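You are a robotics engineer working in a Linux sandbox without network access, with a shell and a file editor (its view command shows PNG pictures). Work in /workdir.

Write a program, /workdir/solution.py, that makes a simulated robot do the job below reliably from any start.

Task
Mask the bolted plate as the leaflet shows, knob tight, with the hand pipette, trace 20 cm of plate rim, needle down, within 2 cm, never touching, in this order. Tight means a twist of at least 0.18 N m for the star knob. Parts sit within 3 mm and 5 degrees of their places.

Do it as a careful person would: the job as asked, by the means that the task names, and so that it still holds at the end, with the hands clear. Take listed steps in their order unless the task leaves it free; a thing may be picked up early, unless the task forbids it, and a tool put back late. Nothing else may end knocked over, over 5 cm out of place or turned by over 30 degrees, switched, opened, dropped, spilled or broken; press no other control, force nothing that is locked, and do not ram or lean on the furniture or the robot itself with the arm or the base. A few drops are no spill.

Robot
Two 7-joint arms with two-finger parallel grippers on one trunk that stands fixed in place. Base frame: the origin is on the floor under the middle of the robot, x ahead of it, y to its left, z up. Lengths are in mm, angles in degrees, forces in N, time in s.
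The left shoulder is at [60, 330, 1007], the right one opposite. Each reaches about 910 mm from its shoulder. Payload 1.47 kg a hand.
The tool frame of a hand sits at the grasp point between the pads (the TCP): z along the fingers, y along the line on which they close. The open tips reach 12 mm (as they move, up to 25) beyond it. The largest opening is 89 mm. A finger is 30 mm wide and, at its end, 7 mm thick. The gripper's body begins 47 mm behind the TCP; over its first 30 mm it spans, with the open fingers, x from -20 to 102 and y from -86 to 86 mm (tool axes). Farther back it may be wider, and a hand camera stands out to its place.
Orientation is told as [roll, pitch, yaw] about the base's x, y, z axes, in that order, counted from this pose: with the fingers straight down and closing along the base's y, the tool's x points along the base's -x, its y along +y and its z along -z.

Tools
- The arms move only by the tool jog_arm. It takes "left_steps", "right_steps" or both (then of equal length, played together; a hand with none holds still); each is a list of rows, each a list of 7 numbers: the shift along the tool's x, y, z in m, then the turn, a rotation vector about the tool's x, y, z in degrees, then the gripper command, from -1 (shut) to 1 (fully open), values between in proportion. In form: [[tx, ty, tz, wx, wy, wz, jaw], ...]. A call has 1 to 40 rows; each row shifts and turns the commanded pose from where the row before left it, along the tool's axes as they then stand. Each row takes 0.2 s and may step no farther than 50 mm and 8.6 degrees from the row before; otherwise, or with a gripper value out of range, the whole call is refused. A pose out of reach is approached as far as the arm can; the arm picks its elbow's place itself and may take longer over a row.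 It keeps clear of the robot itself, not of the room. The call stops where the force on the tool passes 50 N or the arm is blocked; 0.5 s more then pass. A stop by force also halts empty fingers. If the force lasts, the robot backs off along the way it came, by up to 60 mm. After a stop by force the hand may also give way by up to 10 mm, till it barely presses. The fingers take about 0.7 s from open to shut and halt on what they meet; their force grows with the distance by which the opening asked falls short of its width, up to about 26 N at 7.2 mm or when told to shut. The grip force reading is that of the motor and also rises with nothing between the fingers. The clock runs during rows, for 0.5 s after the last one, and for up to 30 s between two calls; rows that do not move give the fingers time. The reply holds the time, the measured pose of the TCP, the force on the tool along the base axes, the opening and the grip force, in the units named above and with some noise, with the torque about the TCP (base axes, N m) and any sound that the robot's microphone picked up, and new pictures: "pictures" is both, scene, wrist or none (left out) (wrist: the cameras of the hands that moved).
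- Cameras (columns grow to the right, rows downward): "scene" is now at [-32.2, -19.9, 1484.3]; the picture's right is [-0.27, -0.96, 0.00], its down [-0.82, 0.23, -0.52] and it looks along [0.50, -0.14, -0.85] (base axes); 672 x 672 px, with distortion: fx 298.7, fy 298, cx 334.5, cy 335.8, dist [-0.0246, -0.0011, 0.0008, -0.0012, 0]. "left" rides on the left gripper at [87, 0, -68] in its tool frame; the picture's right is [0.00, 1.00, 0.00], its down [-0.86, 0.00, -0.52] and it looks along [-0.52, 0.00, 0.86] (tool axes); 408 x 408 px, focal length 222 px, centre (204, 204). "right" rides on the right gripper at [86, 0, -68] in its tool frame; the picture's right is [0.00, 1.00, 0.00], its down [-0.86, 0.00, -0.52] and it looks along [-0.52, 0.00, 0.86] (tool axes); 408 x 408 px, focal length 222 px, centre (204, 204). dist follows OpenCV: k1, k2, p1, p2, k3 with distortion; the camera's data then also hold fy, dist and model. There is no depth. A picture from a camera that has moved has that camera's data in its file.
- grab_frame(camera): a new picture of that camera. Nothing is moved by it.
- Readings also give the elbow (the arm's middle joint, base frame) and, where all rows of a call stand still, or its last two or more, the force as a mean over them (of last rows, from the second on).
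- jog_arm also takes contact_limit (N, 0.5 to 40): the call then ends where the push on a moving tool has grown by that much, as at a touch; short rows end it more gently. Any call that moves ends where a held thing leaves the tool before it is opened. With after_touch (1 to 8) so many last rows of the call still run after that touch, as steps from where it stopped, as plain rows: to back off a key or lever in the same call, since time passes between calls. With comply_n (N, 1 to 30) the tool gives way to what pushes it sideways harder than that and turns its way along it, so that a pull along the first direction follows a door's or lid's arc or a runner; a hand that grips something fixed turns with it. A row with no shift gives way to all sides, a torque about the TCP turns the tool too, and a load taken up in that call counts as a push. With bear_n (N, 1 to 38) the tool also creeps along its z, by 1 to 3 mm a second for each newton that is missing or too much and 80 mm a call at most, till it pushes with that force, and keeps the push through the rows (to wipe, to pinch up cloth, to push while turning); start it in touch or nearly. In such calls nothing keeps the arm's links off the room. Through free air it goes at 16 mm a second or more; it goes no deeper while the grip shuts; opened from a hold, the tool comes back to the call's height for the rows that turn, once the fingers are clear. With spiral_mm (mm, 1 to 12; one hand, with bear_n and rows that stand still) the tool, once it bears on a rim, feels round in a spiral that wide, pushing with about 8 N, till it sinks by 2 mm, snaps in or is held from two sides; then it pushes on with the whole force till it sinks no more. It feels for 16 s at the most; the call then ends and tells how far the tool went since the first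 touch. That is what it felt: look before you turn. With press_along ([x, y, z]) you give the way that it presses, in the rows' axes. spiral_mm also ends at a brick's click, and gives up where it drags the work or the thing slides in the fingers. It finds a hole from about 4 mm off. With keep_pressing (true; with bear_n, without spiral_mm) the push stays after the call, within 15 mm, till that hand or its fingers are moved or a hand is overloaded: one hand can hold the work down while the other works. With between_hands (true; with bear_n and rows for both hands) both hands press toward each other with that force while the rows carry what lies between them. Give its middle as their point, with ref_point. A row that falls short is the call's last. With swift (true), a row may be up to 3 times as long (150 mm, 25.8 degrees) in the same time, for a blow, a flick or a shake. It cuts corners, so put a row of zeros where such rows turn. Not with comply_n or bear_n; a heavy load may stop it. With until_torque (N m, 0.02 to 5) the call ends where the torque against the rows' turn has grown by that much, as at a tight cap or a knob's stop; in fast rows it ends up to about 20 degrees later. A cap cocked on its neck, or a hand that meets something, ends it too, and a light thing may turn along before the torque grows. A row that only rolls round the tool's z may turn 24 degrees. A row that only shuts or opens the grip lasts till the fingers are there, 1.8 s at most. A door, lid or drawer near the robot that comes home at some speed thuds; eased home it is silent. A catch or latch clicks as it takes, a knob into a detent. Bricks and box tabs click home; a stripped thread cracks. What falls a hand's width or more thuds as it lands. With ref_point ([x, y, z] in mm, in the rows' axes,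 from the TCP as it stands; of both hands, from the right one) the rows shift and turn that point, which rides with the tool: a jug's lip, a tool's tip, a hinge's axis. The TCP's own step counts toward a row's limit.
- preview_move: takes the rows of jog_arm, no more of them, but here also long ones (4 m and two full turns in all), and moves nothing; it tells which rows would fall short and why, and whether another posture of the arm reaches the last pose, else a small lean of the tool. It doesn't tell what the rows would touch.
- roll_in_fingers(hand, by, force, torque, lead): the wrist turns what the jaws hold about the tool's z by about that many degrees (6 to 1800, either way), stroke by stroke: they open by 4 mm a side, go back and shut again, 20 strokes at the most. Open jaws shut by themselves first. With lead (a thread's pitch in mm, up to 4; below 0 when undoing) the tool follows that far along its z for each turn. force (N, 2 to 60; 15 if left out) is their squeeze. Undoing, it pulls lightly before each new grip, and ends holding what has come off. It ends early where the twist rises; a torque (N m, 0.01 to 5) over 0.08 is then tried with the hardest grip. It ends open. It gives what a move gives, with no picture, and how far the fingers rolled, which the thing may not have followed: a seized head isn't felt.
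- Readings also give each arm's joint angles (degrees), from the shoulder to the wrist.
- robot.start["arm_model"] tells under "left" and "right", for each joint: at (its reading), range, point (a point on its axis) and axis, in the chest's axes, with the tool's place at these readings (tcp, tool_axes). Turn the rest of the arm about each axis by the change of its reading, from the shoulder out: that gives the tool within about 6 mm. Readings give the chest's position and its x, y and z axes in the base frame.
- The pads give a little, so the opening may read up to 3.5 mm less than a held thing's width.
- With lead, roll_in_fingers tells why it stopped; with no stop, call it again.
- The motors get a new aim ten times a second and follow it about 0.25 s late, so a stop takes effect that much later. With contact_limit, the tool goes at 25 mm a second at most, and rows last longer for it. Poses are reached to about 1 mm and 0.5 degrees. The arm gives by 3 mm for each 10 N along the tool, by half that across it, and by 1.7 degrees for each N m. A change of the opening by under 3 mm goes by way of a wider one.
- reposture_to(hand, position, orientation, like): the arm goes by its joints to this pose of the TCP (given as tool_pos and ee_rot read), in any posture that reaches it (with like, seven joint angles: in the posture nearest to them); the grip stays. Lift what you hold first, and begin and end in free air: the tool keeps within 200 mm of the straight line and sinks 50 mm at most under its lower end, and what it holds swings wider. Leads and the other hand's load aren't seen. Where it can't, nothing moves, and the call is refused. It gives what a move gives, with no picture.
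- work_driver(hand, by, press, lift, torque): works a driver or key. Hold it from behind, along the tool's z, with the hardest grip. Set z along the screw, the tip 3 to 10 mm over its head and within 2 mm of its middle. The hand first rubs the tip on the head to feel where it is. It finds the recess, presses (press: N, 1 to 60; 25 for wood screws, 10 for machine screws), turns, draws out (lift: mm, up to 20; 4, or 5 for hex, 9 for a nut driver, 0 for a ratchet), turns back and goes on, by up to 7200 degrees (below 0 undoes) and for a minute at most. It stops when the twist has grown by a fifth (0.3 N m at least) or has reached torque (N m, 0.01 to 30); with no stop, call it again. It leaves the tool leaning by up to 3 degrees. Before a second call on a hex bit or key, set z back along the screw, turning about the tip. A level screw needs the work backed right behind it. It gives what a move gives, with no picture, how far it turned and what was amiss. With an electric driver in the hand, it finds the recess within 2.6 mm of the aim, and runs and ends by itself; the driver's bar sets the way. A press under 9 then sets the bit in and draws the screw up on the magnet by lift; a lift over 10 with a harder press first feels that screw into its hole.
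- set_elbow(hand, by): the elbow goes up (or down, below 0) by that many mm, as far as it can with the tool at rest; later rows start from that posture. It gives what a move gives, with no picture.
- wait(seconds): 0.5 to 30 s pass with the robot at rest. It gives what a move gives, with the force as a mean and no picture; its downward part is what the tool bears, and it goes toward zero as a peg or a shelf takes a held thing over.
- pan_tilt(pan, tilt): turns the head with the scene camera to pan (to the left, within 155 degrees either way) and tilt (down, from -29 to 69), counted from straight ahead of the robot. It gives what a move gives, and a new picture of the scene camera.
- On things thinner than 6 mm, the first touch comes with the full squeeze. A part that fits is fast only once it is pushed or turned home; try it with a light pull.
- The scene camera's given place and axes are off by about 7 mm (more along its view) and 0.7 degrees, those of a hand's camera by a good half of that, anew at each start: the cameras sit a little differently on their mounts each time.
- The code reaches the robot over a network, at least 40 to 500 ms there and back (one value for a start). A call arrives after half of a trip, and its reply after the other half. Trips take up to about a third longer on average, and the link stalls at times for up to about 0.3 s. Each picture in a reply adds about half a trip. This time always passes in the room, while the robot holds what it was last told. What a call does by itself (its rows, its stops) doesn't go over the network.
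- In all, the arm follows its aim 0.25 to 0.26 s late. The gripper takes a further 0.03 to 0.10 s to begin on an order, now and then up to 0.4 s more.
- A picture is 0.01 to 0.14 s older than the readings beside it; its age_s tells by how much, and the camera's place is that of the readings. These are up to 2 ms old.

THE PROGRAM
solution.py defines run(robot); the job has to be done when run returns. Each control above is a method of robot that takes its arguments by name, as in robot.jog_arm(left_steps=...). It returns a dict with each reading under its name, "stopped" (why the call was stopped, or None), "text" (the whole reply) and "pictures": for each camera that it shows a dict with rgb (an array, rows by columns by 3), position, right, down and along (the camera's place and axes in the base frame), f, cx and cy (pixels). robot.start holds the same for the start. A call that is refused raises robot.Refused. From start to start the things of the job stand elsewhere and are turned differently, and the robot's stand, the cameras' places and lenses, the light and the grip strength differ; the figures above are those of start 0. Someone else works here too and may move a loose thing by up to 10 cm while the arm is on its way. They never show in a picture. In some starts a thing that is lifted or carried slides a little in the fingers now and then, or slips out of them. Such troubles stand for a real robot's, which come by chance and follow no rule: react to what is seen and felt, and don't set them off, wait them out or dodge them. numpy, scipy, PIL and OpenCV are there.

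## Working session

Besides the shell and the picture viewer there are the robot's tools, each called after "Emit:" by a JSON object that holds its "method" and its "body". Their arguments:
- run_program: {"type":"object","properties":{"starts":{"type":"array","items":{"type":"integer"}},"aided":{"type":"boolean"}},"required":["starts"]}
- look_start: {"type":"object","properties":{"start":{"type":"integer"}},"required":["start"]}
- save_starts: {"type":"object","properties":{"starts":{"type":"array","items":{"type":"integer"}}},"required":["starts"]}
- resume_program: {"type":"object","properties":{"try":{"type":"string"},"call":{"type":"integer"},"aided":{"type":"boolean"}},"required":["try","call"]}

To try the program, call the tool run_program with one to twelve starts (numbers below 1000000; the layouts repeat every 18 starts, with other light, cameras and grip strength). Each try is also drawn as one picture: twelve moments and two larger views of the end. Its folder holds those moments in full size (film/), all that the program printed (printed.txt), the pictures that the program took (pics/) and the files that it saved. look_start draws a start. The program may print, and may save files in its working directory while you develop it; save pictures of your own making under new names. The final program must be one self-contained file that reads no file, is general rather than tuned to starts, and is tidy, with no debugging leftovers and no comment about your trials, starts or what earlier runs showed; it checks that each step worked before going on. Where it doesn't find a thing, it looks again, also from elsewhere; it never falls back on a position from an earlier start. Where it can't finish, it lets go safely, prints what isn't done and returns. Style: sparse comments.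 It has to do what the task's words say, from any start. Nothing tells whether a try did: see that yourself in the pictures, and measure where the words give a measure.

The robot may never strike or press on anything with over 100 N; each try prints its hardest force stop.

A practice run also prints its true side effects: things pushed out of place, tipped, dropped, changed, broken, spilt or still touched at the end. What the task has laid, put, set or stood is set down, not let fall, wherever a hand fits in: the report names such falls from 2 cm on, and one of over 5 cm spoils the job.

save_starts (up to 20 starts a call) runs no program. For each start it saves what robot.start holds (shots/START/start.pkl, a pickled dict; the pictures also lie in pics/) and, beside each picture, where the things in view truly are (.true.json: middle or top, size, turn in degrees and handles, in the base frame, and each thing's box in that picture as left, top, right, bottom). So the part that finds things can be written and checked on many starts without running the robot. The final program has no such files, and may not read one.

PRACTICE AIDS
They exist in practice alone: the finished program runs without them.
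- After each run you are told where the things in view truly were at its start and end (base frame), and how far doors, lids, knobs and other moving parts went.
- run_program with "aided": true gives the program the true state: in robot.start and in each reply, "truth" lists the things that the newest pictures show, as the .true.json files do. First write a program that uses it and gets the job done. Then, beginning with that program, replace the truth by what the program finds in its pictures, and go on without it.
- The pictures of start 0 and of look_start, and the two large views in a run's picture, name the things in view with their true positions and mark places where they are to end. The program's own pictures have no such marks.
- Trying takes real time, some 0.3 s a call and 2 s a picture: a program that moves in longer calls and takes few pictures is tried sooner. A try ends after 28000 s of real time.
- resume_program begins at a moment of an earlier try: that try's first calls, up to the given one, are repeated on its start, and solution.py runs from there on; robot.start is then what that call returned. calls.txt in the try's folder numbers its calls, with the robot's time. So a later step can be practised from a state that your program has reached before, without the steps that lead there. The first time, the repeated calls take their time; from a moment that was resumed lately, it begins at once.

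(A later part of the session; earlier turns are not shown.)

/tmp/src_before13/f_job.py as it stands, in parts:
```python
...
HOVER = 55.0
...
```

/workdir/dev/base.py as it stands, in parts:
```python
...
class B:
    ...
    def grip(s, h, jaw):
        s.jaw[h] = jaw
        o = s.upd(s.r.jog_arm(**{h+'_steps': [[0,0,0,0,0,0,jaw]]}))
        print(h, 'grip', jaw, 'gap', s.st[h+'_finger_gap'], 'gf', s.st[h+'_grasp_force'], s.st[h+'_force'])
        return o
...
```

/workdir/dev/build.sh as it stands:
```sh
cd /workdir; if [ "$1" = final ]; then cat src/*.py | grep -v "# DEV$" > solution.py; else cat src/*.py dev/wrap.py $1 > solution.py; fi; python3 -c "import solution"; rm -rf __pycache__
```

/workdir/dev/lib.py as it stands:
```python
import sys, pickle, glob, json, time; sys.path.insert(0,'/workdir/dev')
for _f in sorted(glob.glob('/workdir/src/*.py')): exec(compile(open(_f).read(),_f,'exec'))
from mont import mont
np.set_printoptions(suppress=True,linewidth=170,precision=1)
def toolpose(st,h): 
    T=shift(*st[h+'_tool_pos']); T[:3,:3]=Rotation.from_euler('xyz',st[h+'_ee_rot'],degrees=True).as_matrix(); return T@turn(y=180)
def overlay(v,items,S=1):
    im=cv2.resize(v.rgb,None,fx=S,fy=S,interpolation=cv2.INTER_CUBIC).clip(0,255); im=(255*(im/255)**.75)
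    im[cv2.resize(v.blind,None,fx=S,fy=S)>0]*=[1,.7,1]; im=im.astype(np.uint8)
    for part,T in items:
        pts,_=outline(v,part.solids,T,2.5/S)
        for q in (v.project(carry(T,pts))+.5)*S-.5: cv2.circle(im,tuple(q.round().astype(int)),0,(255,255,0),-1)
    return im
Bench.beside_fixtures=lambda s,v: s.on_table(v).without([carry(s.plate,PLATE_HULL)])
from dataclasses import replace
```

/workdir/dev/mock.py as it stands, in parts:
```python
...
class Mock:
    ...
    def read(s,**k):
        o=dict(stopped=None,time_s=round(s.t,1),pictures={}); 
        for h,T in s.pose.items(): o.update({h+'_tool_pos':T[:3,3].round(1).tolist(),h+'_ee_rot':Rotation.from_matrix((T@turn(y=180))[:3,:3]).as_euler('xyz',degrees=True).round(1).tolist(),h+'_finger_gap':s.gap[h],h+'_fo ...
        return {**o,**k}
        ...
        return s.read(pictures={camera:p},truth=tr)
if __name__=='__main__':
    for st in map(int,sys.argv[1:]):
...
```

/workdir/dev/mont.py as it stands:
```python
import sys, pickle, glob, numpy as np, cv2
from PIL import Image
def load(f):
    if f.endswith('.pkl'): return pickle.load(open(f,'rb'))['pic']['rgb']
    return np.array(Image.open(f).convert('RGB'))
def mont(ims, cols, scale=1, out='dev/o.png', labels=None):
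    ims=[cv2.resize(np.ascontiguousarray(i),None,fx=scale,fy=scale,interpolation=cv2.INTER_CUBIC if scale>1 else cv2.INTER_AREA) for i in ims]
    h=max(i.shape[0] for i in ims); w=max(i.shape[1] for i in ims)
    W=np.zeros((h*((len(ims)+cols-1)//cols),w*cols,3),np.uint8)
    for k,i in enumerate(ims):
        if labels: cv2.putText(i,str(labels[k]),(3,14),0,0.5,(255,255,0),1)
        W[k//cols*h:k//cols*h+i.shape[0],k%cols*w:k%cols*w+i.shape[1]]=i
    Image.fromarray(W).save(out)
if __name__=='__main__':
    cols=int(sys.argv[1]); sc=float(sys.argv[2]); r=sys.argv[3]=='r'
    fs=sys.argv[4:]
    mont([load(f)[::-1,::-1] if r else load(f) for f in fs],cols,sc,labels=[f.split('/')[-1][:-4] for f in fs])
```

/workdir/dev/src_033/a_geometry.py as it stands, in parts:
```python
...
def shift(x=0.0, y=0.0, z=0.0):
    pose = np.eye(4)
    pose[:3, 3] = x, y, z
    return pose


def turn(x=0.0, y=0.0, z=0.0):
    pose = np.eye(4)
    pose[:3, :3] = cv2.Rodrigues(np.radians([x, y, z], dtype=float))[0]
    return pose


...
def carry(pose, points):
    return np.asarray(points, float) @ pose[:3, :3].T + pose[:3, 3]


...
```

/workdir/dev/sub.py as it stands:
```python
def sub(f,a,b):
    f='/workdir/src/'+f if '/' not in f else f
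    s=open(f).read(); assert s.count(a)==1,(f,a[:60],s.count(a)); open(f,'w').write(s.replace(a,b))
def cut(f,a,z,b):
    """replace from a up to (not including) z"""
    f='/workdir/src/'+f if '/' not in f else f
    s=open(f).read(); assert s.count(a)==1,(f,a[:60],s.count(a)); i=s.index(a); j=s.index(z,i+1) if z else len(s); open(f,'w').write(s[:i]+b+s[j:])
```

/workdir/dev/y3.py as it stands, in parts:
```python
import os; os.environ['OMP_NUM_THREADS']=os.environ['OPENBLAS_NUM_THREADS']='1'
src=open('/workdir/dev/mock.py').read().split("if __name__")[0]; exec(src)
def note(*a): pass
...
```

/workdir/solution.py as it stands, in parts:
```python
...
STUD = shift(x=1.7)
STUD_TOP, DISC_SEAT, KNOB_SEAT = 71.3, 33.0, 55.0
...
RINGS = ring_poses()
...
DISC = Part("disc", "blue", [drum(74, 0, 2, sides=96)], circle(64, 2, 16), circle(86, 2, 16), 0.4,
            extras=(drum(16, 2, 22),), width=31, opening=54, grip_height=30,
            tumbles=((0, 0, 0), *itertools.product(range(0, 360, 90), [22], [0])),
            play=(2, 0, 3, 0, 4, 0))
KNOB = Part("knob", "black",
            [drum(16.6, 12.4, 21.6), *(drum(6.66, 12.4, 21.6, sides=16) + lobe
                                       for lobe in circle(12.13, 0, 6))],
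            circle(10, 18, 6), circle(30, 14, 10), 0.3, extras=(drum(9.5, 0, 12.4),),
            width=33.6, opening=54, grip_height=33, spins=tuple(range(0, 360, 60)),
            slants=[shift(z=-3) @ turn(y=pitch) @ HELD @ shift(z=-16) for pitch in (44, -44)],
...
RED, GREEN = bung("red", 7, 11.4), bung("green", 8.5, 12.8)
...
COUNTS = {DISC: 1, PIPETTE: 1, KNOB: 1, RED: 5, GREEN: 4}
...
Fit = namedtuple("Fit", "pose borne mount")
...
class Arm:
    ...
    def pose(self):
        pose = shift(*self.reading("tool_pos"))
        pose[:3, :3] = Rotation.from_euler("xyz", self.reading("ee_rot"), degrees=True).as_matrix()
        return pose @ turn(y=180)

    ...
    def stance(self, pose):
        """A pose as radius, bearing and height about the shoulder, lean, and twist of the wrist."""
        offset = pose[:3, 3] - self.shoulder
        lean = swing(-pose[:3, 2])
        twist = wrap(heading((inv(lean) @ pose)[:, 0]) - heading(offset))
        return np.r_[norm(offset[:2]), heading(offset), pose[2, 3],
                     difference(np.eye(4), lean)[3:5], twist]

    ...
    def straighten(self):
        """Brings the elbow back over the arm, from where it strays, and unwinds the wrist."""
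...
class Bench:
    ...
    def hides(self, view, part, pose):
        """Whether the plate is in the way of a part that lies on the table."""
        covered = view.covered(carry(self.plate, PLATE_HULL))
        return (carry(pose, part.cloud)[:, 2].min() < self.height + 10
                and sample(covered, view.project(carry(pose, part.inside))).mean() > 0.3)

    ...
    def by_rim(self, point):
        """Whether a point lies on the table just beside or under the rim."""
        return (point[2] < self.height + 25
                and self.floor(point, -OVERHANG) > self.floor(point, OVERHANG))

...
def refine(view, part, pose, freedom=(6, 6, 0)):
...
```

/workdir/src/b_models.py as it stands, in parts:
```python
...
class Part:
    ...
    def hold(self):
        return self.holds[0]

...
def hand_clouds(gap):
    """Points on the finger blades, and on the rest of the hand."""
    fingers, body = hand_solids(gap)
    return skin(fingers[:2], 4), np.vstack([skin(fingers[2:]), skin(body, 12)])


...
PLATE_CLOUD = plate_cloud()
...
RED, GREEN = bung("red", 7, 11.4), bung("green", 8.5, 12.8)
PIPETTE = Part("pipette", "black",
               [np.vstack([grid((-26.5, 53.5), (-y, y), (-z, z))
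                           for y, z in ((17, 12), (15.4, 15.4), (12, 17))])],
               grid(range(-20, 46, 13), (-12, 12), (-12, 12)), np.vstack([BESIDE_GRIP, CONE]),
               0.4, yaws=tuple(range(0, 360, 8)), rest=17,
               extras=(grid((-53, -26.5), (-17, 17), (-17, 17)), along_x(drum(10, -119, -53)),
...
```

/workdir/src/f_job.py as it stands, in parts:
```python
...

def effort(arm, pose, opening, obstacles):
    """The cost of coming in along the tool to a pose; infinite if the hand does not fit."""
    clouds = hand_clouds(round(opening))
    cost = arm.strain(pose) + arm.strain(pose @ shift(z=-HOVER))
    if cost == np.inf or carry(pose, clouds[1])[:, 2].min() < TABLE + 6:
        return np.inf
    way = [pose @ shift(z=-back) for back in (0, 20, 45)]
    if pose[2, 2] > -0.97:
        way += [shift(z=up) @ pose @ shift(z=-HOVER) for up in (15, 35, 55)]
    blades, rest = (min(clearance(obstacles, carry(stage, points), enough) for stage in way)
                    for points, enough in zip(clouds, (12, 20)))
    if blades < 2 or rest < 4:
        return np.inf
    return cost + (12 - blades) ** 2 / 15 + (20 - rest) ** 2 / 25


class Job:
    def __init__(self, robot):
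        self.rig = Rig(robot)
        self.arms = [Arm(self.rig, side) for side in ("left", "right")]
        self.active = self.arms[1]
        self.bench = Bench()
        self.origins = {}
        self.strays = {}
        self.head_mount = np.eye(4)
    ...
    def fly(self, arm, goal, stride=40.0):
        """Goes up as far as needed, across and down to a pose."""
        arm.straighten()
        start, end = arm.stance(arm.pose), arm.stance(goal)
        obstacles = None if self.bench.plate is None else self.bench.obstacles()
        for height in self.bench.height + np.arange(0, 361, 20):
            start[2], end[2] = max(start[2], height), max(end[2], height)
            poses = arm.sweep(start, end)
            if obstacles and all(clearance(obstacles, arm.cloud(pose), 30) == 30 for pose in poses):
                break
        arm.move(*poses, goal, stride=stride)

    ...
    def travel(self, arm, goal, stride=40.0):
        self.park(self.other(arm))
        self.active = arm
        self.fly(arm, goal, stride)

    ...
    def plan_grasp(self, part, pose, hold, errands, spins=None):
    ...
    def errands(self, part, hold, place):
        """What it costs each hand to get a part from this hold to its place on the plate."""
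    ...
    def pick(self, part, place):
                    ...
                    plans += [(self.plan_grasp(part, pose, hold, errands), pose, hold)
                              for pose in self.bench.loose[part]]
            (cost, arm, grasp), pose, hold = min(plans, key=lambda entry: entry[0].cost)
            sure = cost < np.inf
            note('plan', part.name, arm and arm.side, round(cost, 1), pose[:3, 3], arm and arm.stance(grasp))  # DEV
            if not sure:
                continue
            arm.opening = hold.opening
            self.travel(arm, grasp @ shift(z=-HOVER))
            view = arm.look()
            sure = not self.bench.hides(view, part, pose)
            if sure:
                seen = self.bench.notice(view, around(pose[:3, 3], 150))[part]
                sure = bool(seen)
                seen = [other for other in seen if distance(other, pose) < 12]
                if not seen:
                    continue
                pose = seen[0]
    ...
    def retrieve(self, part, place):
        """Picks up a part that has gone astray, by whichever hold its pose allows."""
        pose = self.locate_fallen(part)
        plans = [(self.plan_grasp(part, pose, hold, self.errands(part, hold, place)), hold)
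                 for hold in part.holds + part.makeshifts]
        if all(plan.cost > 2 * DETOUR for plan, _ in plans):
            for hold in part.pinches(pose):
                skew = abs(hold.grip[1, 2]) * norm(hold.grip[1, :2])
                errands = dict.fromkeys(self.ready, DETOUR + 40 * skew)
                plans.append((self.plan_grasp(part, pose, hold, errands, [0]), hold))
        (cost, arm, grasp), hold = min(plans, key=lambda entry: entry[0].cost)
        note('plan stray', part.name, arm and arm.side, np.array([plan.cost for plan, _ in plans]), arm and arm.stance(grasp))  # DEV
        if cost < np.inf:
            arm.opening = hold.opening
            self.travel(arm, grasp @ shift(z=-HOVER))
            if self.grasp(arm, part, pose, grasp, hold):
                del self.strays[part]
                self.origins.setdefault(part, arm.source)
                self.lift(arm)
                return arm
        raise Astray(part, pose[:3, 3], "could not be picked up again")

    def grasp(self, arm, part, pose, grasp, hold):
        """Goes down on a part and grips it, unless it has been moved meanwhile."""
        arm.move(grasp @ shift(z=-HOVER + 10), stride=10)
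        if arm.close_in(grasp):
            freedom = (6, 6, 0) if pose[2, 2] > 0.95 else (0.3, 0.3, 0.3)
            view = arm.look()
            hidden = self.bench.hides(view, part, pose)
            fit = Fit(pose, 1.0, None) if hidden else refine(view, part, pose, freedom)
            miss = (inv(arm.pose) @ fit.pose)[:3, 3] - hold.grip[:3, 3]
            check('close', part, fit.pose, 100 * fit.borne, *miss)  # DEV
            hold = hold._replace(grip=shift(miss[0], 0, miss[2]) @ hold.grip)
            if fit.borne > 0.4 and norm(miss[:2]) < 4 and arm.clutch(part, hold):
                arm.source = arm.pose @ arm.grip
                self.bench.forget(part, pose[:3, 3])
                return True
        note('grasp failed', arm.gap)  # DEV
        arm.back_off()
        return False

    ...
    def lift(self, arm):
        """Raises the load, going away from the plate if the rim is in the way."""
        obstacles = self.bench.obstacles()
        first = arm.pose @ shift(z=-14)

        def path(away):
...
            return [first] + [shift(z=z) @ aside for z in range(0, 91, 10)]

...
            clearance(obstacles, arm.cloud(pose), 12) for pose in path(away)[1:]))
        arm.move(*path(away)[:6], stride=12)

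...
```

View /workdir/dev/o.png

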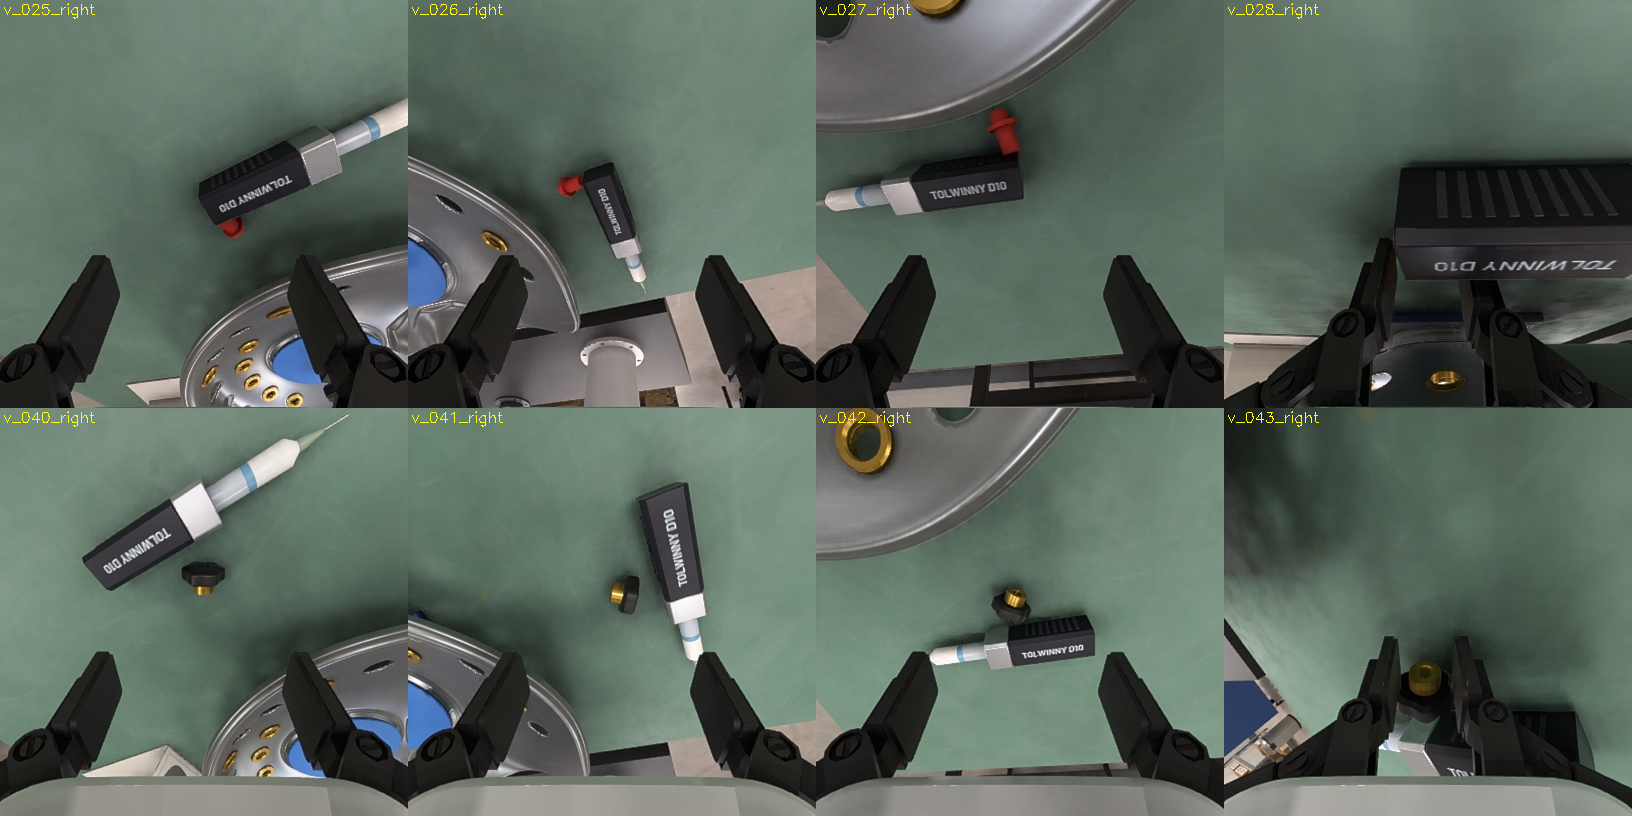

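```bash
cd /workdir; cat > dev/y4.py <<'E'
exec(open('/workdir/dev/lib.py').read())
d=pickle.load(open('shots/13/start.pkl','rb')); m=d['arm_model']['right']; print(m['range'])
def fk(q):
    T=shift(*d['chest position']); P=[]
    for a,at,p,ax in zip(q,m['at'],m['point'],m['axis']):
        P.append(carry(T,p)); T=T@shift(*p)@turn(*(np.array(ax)*(a-at)))@shift(*-np.array(p))
    return np.array(P+[carry(T,m['tcp'])])
plate=shift(413.5,-150,740); ob=cKDTree(carry(plate,PLATE_CLOUD))
P=fk([69,-48,-106,147,7,25,-160]); print(P, ob.query(P)[0])
T=toolpose(dict(r_tool_pos=[456.8,-415.8,804.2],r_ee_rot=[43.5,24.9,-56.8]),'r'); print(T)
H=toolpose(dict(r_tool_pos=[435.3,-442.3,814.4],r_ee_rot=[42.8,26.1,-57.4]),'r'); G=H@shift(z=55); print(G[:3,3])
pip=cKDTree(carry(shift(448,-443,757)@turn(z=31)@shift(48.5),PIPETTE.cloud))
for X in (T,G):
    c=carry(X,np.vstack(hand_clouds(14))); print(ob.query(c)[0].min(), pip.query(c)[0].min(), c[:,2].min(), pip.query(carry(X@RED.hold.grip,RED.cloud))[0].min())
E
python3 dev/y4.py
```

```text
[[-175.0, 175.0], [-116.0, 118.0], [-175.0, 175.0], [-3.0, 181.0], [-175.0, 175.0], [-95.0, 178.0], [-175.0, 175.0]]
[[  59.9 -329.9 1007.1]
 [  59.9 -329.9 1007.1]
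 [ -18.1 -533.2 1203.2]
 [  25.5 -560.2 1192.5]
 [ 300.  -520.1  977. ]
 [ 300.  -520.1  977. ]
 [ 394.7 -508.2  899.1]
 [ 455.6 -412.6  801.2]] [275.8 275.8 517.4 497.6 215.9 215.9 143.3  33.9]
[[  -0.5    0.8    0.4  456.8]
 [   0.8    0.2    0.6 -415.8]
 [   0.4    0.6   -0.7  804.2]
 [   0.     0.     0.     1. ]]
[ 457.2 -407.2  778.2]
15.791433281117198 4.021409825389038 772.7690589904901 9.517182480140022
23.162565400209463 0.4183933182938903 746.6204596690923 5.978225507320798
```

```bash
cd /workdir; cat > /tmp/e3.py <<'E'
import sys; sys.path.insert(0,'/workdir/dev')
from sub import *
sub('f_job.py','''            hidden = self.bench.hides(view, part, pose)
            fit = Fit(pose, 1.0, None) if hidden else refine(view, part, pose, freedom)
''','''            fit = refine(view, part, pose, freedom)
            if self.bench.hides(view, part, pose) or (part in self.strays and fit.borne < 0.5):
                fit = Fit(pose, 1.0, None)  # the fingers will tell
''')
sub('f_job.py','''        arm.straighten()
        start, end = arm.stance(arm.pose), arm.stance(goal)
        obstacles = None if self.bench.plate is None else self.bench.obstacles()
''','''        obstacles = None if self.bench.plate is None else self.bench.obstacles()
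        if obstacles and self.bench.by_rim(arm.pose[:3, 3] - [0, 0, 50]):
            self.lift(arm)
        arm.straighten()
        start, end = arm.stance(arm.pose), arm.stance(goal)
''')
sub('f_job.py','''            self.travel(arm, grasp @ shift(z=-HOVER))
            if self.grasp(arm, part, pose, grasp, hold):''','''            self.travel(arm, grasp @ shift(z=-HOVER), 20)
            if self.grasp(arm, part, pose, grasp, hold):''')
sub('f_job.py','"""Raises the load, going','"""Raises the hand, going')
sub('f_job.py',"np.array([plan.cost for plan, _ in plans])","round(cost, 1), hold.grip[:3, 2] * 100")
E
python3 /tmp/e3.py; bash dev/build.sh final; awk 'length>100' solution.py; grep -n -E "DEV|note\(|check\(" solution.py; wc -l solution.py; diff dev/final_033.py solution.py
cat > dev/y5.py <<'E'
import os; os.environ['OMP_NUM_THREADS']=os.environ['OPENBLAS_NUM_THREADS']='1'
src=open('/workdir/dev/mock.py').read().split("if __name__")[0]; exec(src)
def note(*a): pass
new=effort
s=open('/workdir/dev/src_033/f_job.py').read(); exec(s[s.index('def effort'):s.index('class Job')]); old=effort
def one(st):
    global effort
    m=Mock(st,st); job=Job(m); B=job.bench; B.plate=m.plate; B.leaflet=m.leaf
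    for arm in job.arms: arm.plate=m.plate
    B.loose={p:[P for q,P in m.things if q is p] for p in COUNTS}; out=[]
    for effort in (old,new):
        B.fitted=[]; row=[]
        for part,place in [(DISC,STUD@shift(z=DISC_SEAT)),(KNOB,STUD@shift(z=KNOB_SEAT))]+[(RED if i<5 else GREEN,r) for i,r in enumerate(RINGS)]+[(PIPETTE,None)]:
            E=[job.errands(part,h,place) for h in part.holds]
            row.append(max(min(job.plan_grasp(part,P,h,e).cost for h,e in zip(part.holds,E)) for P in B.loose[part][::3]))
            if place is not None: B.fitted.append((part,m.plate@place))
        out.append(row)
    out=np.array(out); return f'{st} worst {out[1].max():.1f} most added {np.max(out[1]-out[0]):.1f}\n'
from multiprocessing import Pool
with Pool(2) as P: print(*P.map(one,range(18)))
E
time python3 dev/y5.py
```

```text
< truncated: earlier output is in /tmp/bash_jobs.1000/9d29bd2efcf9/stdout >
n."""
883c901
<         covered = norm(local[:, :2], axis=1) < RIM(heading(local.T))[:, 0]
---
>         covered = norm(local[:, :2], axis=1) < RIM(heading(local.T))[:, 0] - margin
885a904,911
>     def by_rim(self, point):
>         """Whether a point lies on the table just beside or under the rim."""
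>         return (point[2] < self.height + 25
>                 and self.floor(point, -OVERHANG) > self.floor(point, OVERHANG))
> 
>     def outward(self, point, length):
>         return polar(length, heading(point - self.plate[:3, 3]), 0)
> 
891c917,919
<         rests = (part.rest,) if part in (DISC, PIPETTE) else (-6, 4, 18)
---
>         rests = (part.rest,) if part in (DISC, PIPETTE) else (4, -6, 18)
>         floors = [lambda at, rest=rest: self.floor(at) + rest for rest in rests]
>         floors.append(lambda at: self.floor(at, OVERHANG) + rests[0])
893,894c921,922
<         roughs = [rough for rest in rests for kind in {part, shape}
<                   for rough in search(views, kind, lambda at: self.floor(at) + rest, region, 2)]
---
>         roughs = [rough for floor in floors for kind in {part, shape}
>                   for rough in search(views, kind, floor, region, 2)]
907,908c935,936
<             cloud = carry(fit.pose, part.cloud)
<             on_plate = self.floor(fit.pose[:3, 3]) > self.height
---
>             place, cloud = fit.pose[:3, 3], carry(fit.pose, part.cloud)
>             on_plate = self.floor(place) > self.height and not self.by_rim(place)
970,971c998,1002
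<     blades, rest = (min(clearance(obstacles, carry(pose @ shift(z=-back), points), enough)
<                         for back in (0, 20, 45)) for points, enough in zip(clouds, (12, 20)))
---
>     way = [pose @ shift(z=-back) for back in (0, 20, 45)]
>     if pose[2, 2] > -0.97:
>         way += [shift(z=up) @ pose @ shift(z=-HOVER) for up in (15, 35, 55)]
>     blades, rest = (min(clearance(obstacles, carry(stage, points), enough) for stage in way)
>                     for points, enough in zip(clouds, (12, 20)))
998a1030,1032
>         obstacles = None if self.bench.plate is None else self.bench.obstacles()
>         if obstacles and self.bench.by_rim(arm.pose[:3, 3] - [0, 0, 50]):
>             self.lift(arm)
1001d1034
<         obstacles = None if self.bench.plate is None else self.bench.obstacles()
1126c1159,1160
<             views = self.inspect(point, away, (-100, 0, 100))
---
>             aside = self.bench.outward(point, 55 * self.bench.by_rim(point))
>             views = self.inspect(point + aside, away, (-100, 0, 100))
1246a1281,1285
>         if all(plan.cost > 2 * DETOUR for plan, _ in plans):
>             for hold in part.pinches(pose):
>                 skew = abs(hold.grip[1, 2]) * norm(hold.grip[1, :2])
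>                 errands = dict.fromkeys(self.ready, DETOUR + 40 * skew)
>                 plans.append((self.plan_grasp(part, pose, hold, errands, [0]), hold))
1250c1289
<             self.travel(arm, grasp @ shift(z=-HOVER))
---
>             self.travel(arm, grasp @ shift(z=-HOVER), 20)
1264,1265c1303,1305
<             hidden = self.bench.hides(view, part, pose)
<             fit = Fit(pose, 1.0, None) if hidden else refine(view, part, pose, freedom)
---
>             fit = refine(view, part, pose, freedom)
>             if self.bench.hides(view, part, pose) or (part in self.strays and fit.borne < 0.5):
>                 fit = Fit(pose, 1.0, None)  # the fingers will tell
1309c1349
<         """Raises the load, going away from the plate if the rim is in the way."""
---
>         """Raises the hand, going away from the plate if the rim is in the way."""
1312d1351
<         outward = heading(first[:3, 3] - self.bench.plate[:3, 3])
1315c1354
<             aside = shift(*polar(away, outward, 0)) @ first
---
>             aside = shift(*self.bench.outward(first[:3, 3], away)) @ first
1318c1357
<         away = max((0, 15, 30, 45), key=lambda away: min(
---
>         away = max((0, 15, 30, 45, 60), key=lambda away: min(
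Still running in the background as job /tmp/bash_jobs.1000/9d29bd2efcf9 (pid 3543).
```

```bash
head -5 /tmp/bash_jobs.1000/9d29bd2efcf9/stdout; tail -20 /tmp/bash_jobs.1000/9d29bd2efcf9/stdout | cut -c1-100; cat /tmp/bash_jobs.1000/9d29bd2efcf9/stderr; top -bn1 | head -12
```

```text
1583 solution.py
178a179,193
>     def pinches(self, pose):
>         """Holds with both fingertips at one height, however it lies, to get it into the open."""
>         corners = carry(pose, np.vstack([*self.solids, *self.extras]))
<             hidden = self.bench.hides(view, part, pose)
<             fit = Fit(pose, 1.0, None) if hidden else refine(view, part, pose, freedom)
---
>             fit = refine(view, part, pose, freedom)
>             if self.bench.hides(view, part, pose) or (part in self.strays and fit.borne < 0.5):
>                 fit = Fit(pose, 1.0, None)  # the fingers will tell
1309c1349
<         """Raises the load, going away from the plate if the rim is in the way."""
---
>         """Raises the hand, going away from the plate if the rim is in the way."""
1312d1351
<         outward = heading(first[:3, 3] - self.bench.plate[:3, 3])
1315c1354
<             aside = shift(*polar(away, outward, 0)) @ first
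---
>             aside = shift(*self.bench.outward(first[:3, 3], away)) @ first
1318c1357
<         away = max((0, 15, 30, 45), key=lambda away: min(
---
>         away = max((0, 15, 30, 45, 60), key=lambda away: min(
top - 14:15:43 up  2:06,  0 users,  load average: 1.94, 1.76, 1.14
Tasks: 84 total, 2 running, 82 sleep, 0 d-sleep, 0 stopped, 0 zombie
%Cpu(s): 51.2 us,  0.0 sy,  0.0 ni, 46.5 id,  2.3 wa,  0.0 hi,  0.0 si,  0.0 st 
MiB Mem :   3984.8 total,   3504.0 free,    459.3 used,    263.8 buff/cache     
MiB Swap:      0.0 total,      0.0 free,      0.0 used.   3525.5 avail Mem 

  PID USER      PR  NI    VIRT    RES    SHR S  %CPU  %MEM     TIME+ COMMAND
 3560 agent     20   0  476044  84840  19296 R  91.3   2.1   9:02.33 python3.13
  449 root      20   0       0      0      0 I   4.8   0.0   0:25.82 kdamond.0
 1957 root      20   0   35380  19444   5548 S   4.8   0.5   1:13.87 python3.13
    1 root      10 -10   65788  13388  10068 S   0.0   0.3   0:41.83 process_a+
    2 root      20   0       0      0      0 S   0.0   0.0   0:00.00 kthreadd
```

```bash
tail -19 /tmp/bash_jobs.1000/9d29bd2efcf9/stdout; cd /workdir; cp solution.py dev/final_037.py
```

```text
0 worst 5.7 most added 0.0
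 1 worst 3.8 most added 0.0
 2 worst 3.9 most added 0.0
 3 worst 9.5 most added 0.0
 4 worst 3.6 most added 0.0
 5 worst 3.9 most added 0.0
 6 worst 3.6 most added 0.0
 7 worst 3.6 most added 0.0
 8 worst 3.8 most added 0.0
 9 worst 4.8 most added 0.0
 10 worst 4.8 most added 0.0
 11 worst 10.9 most added 0.0
 12 worst 4.8 most added 0.0
 13 worst 8.6 most added 0.0
 14 worst 3.6 most added 0.0
 15 worst 3.8 most added 0.0
 16 worst 3.6 most added 0.0
 17 worst 3.6 most added 0.0
```

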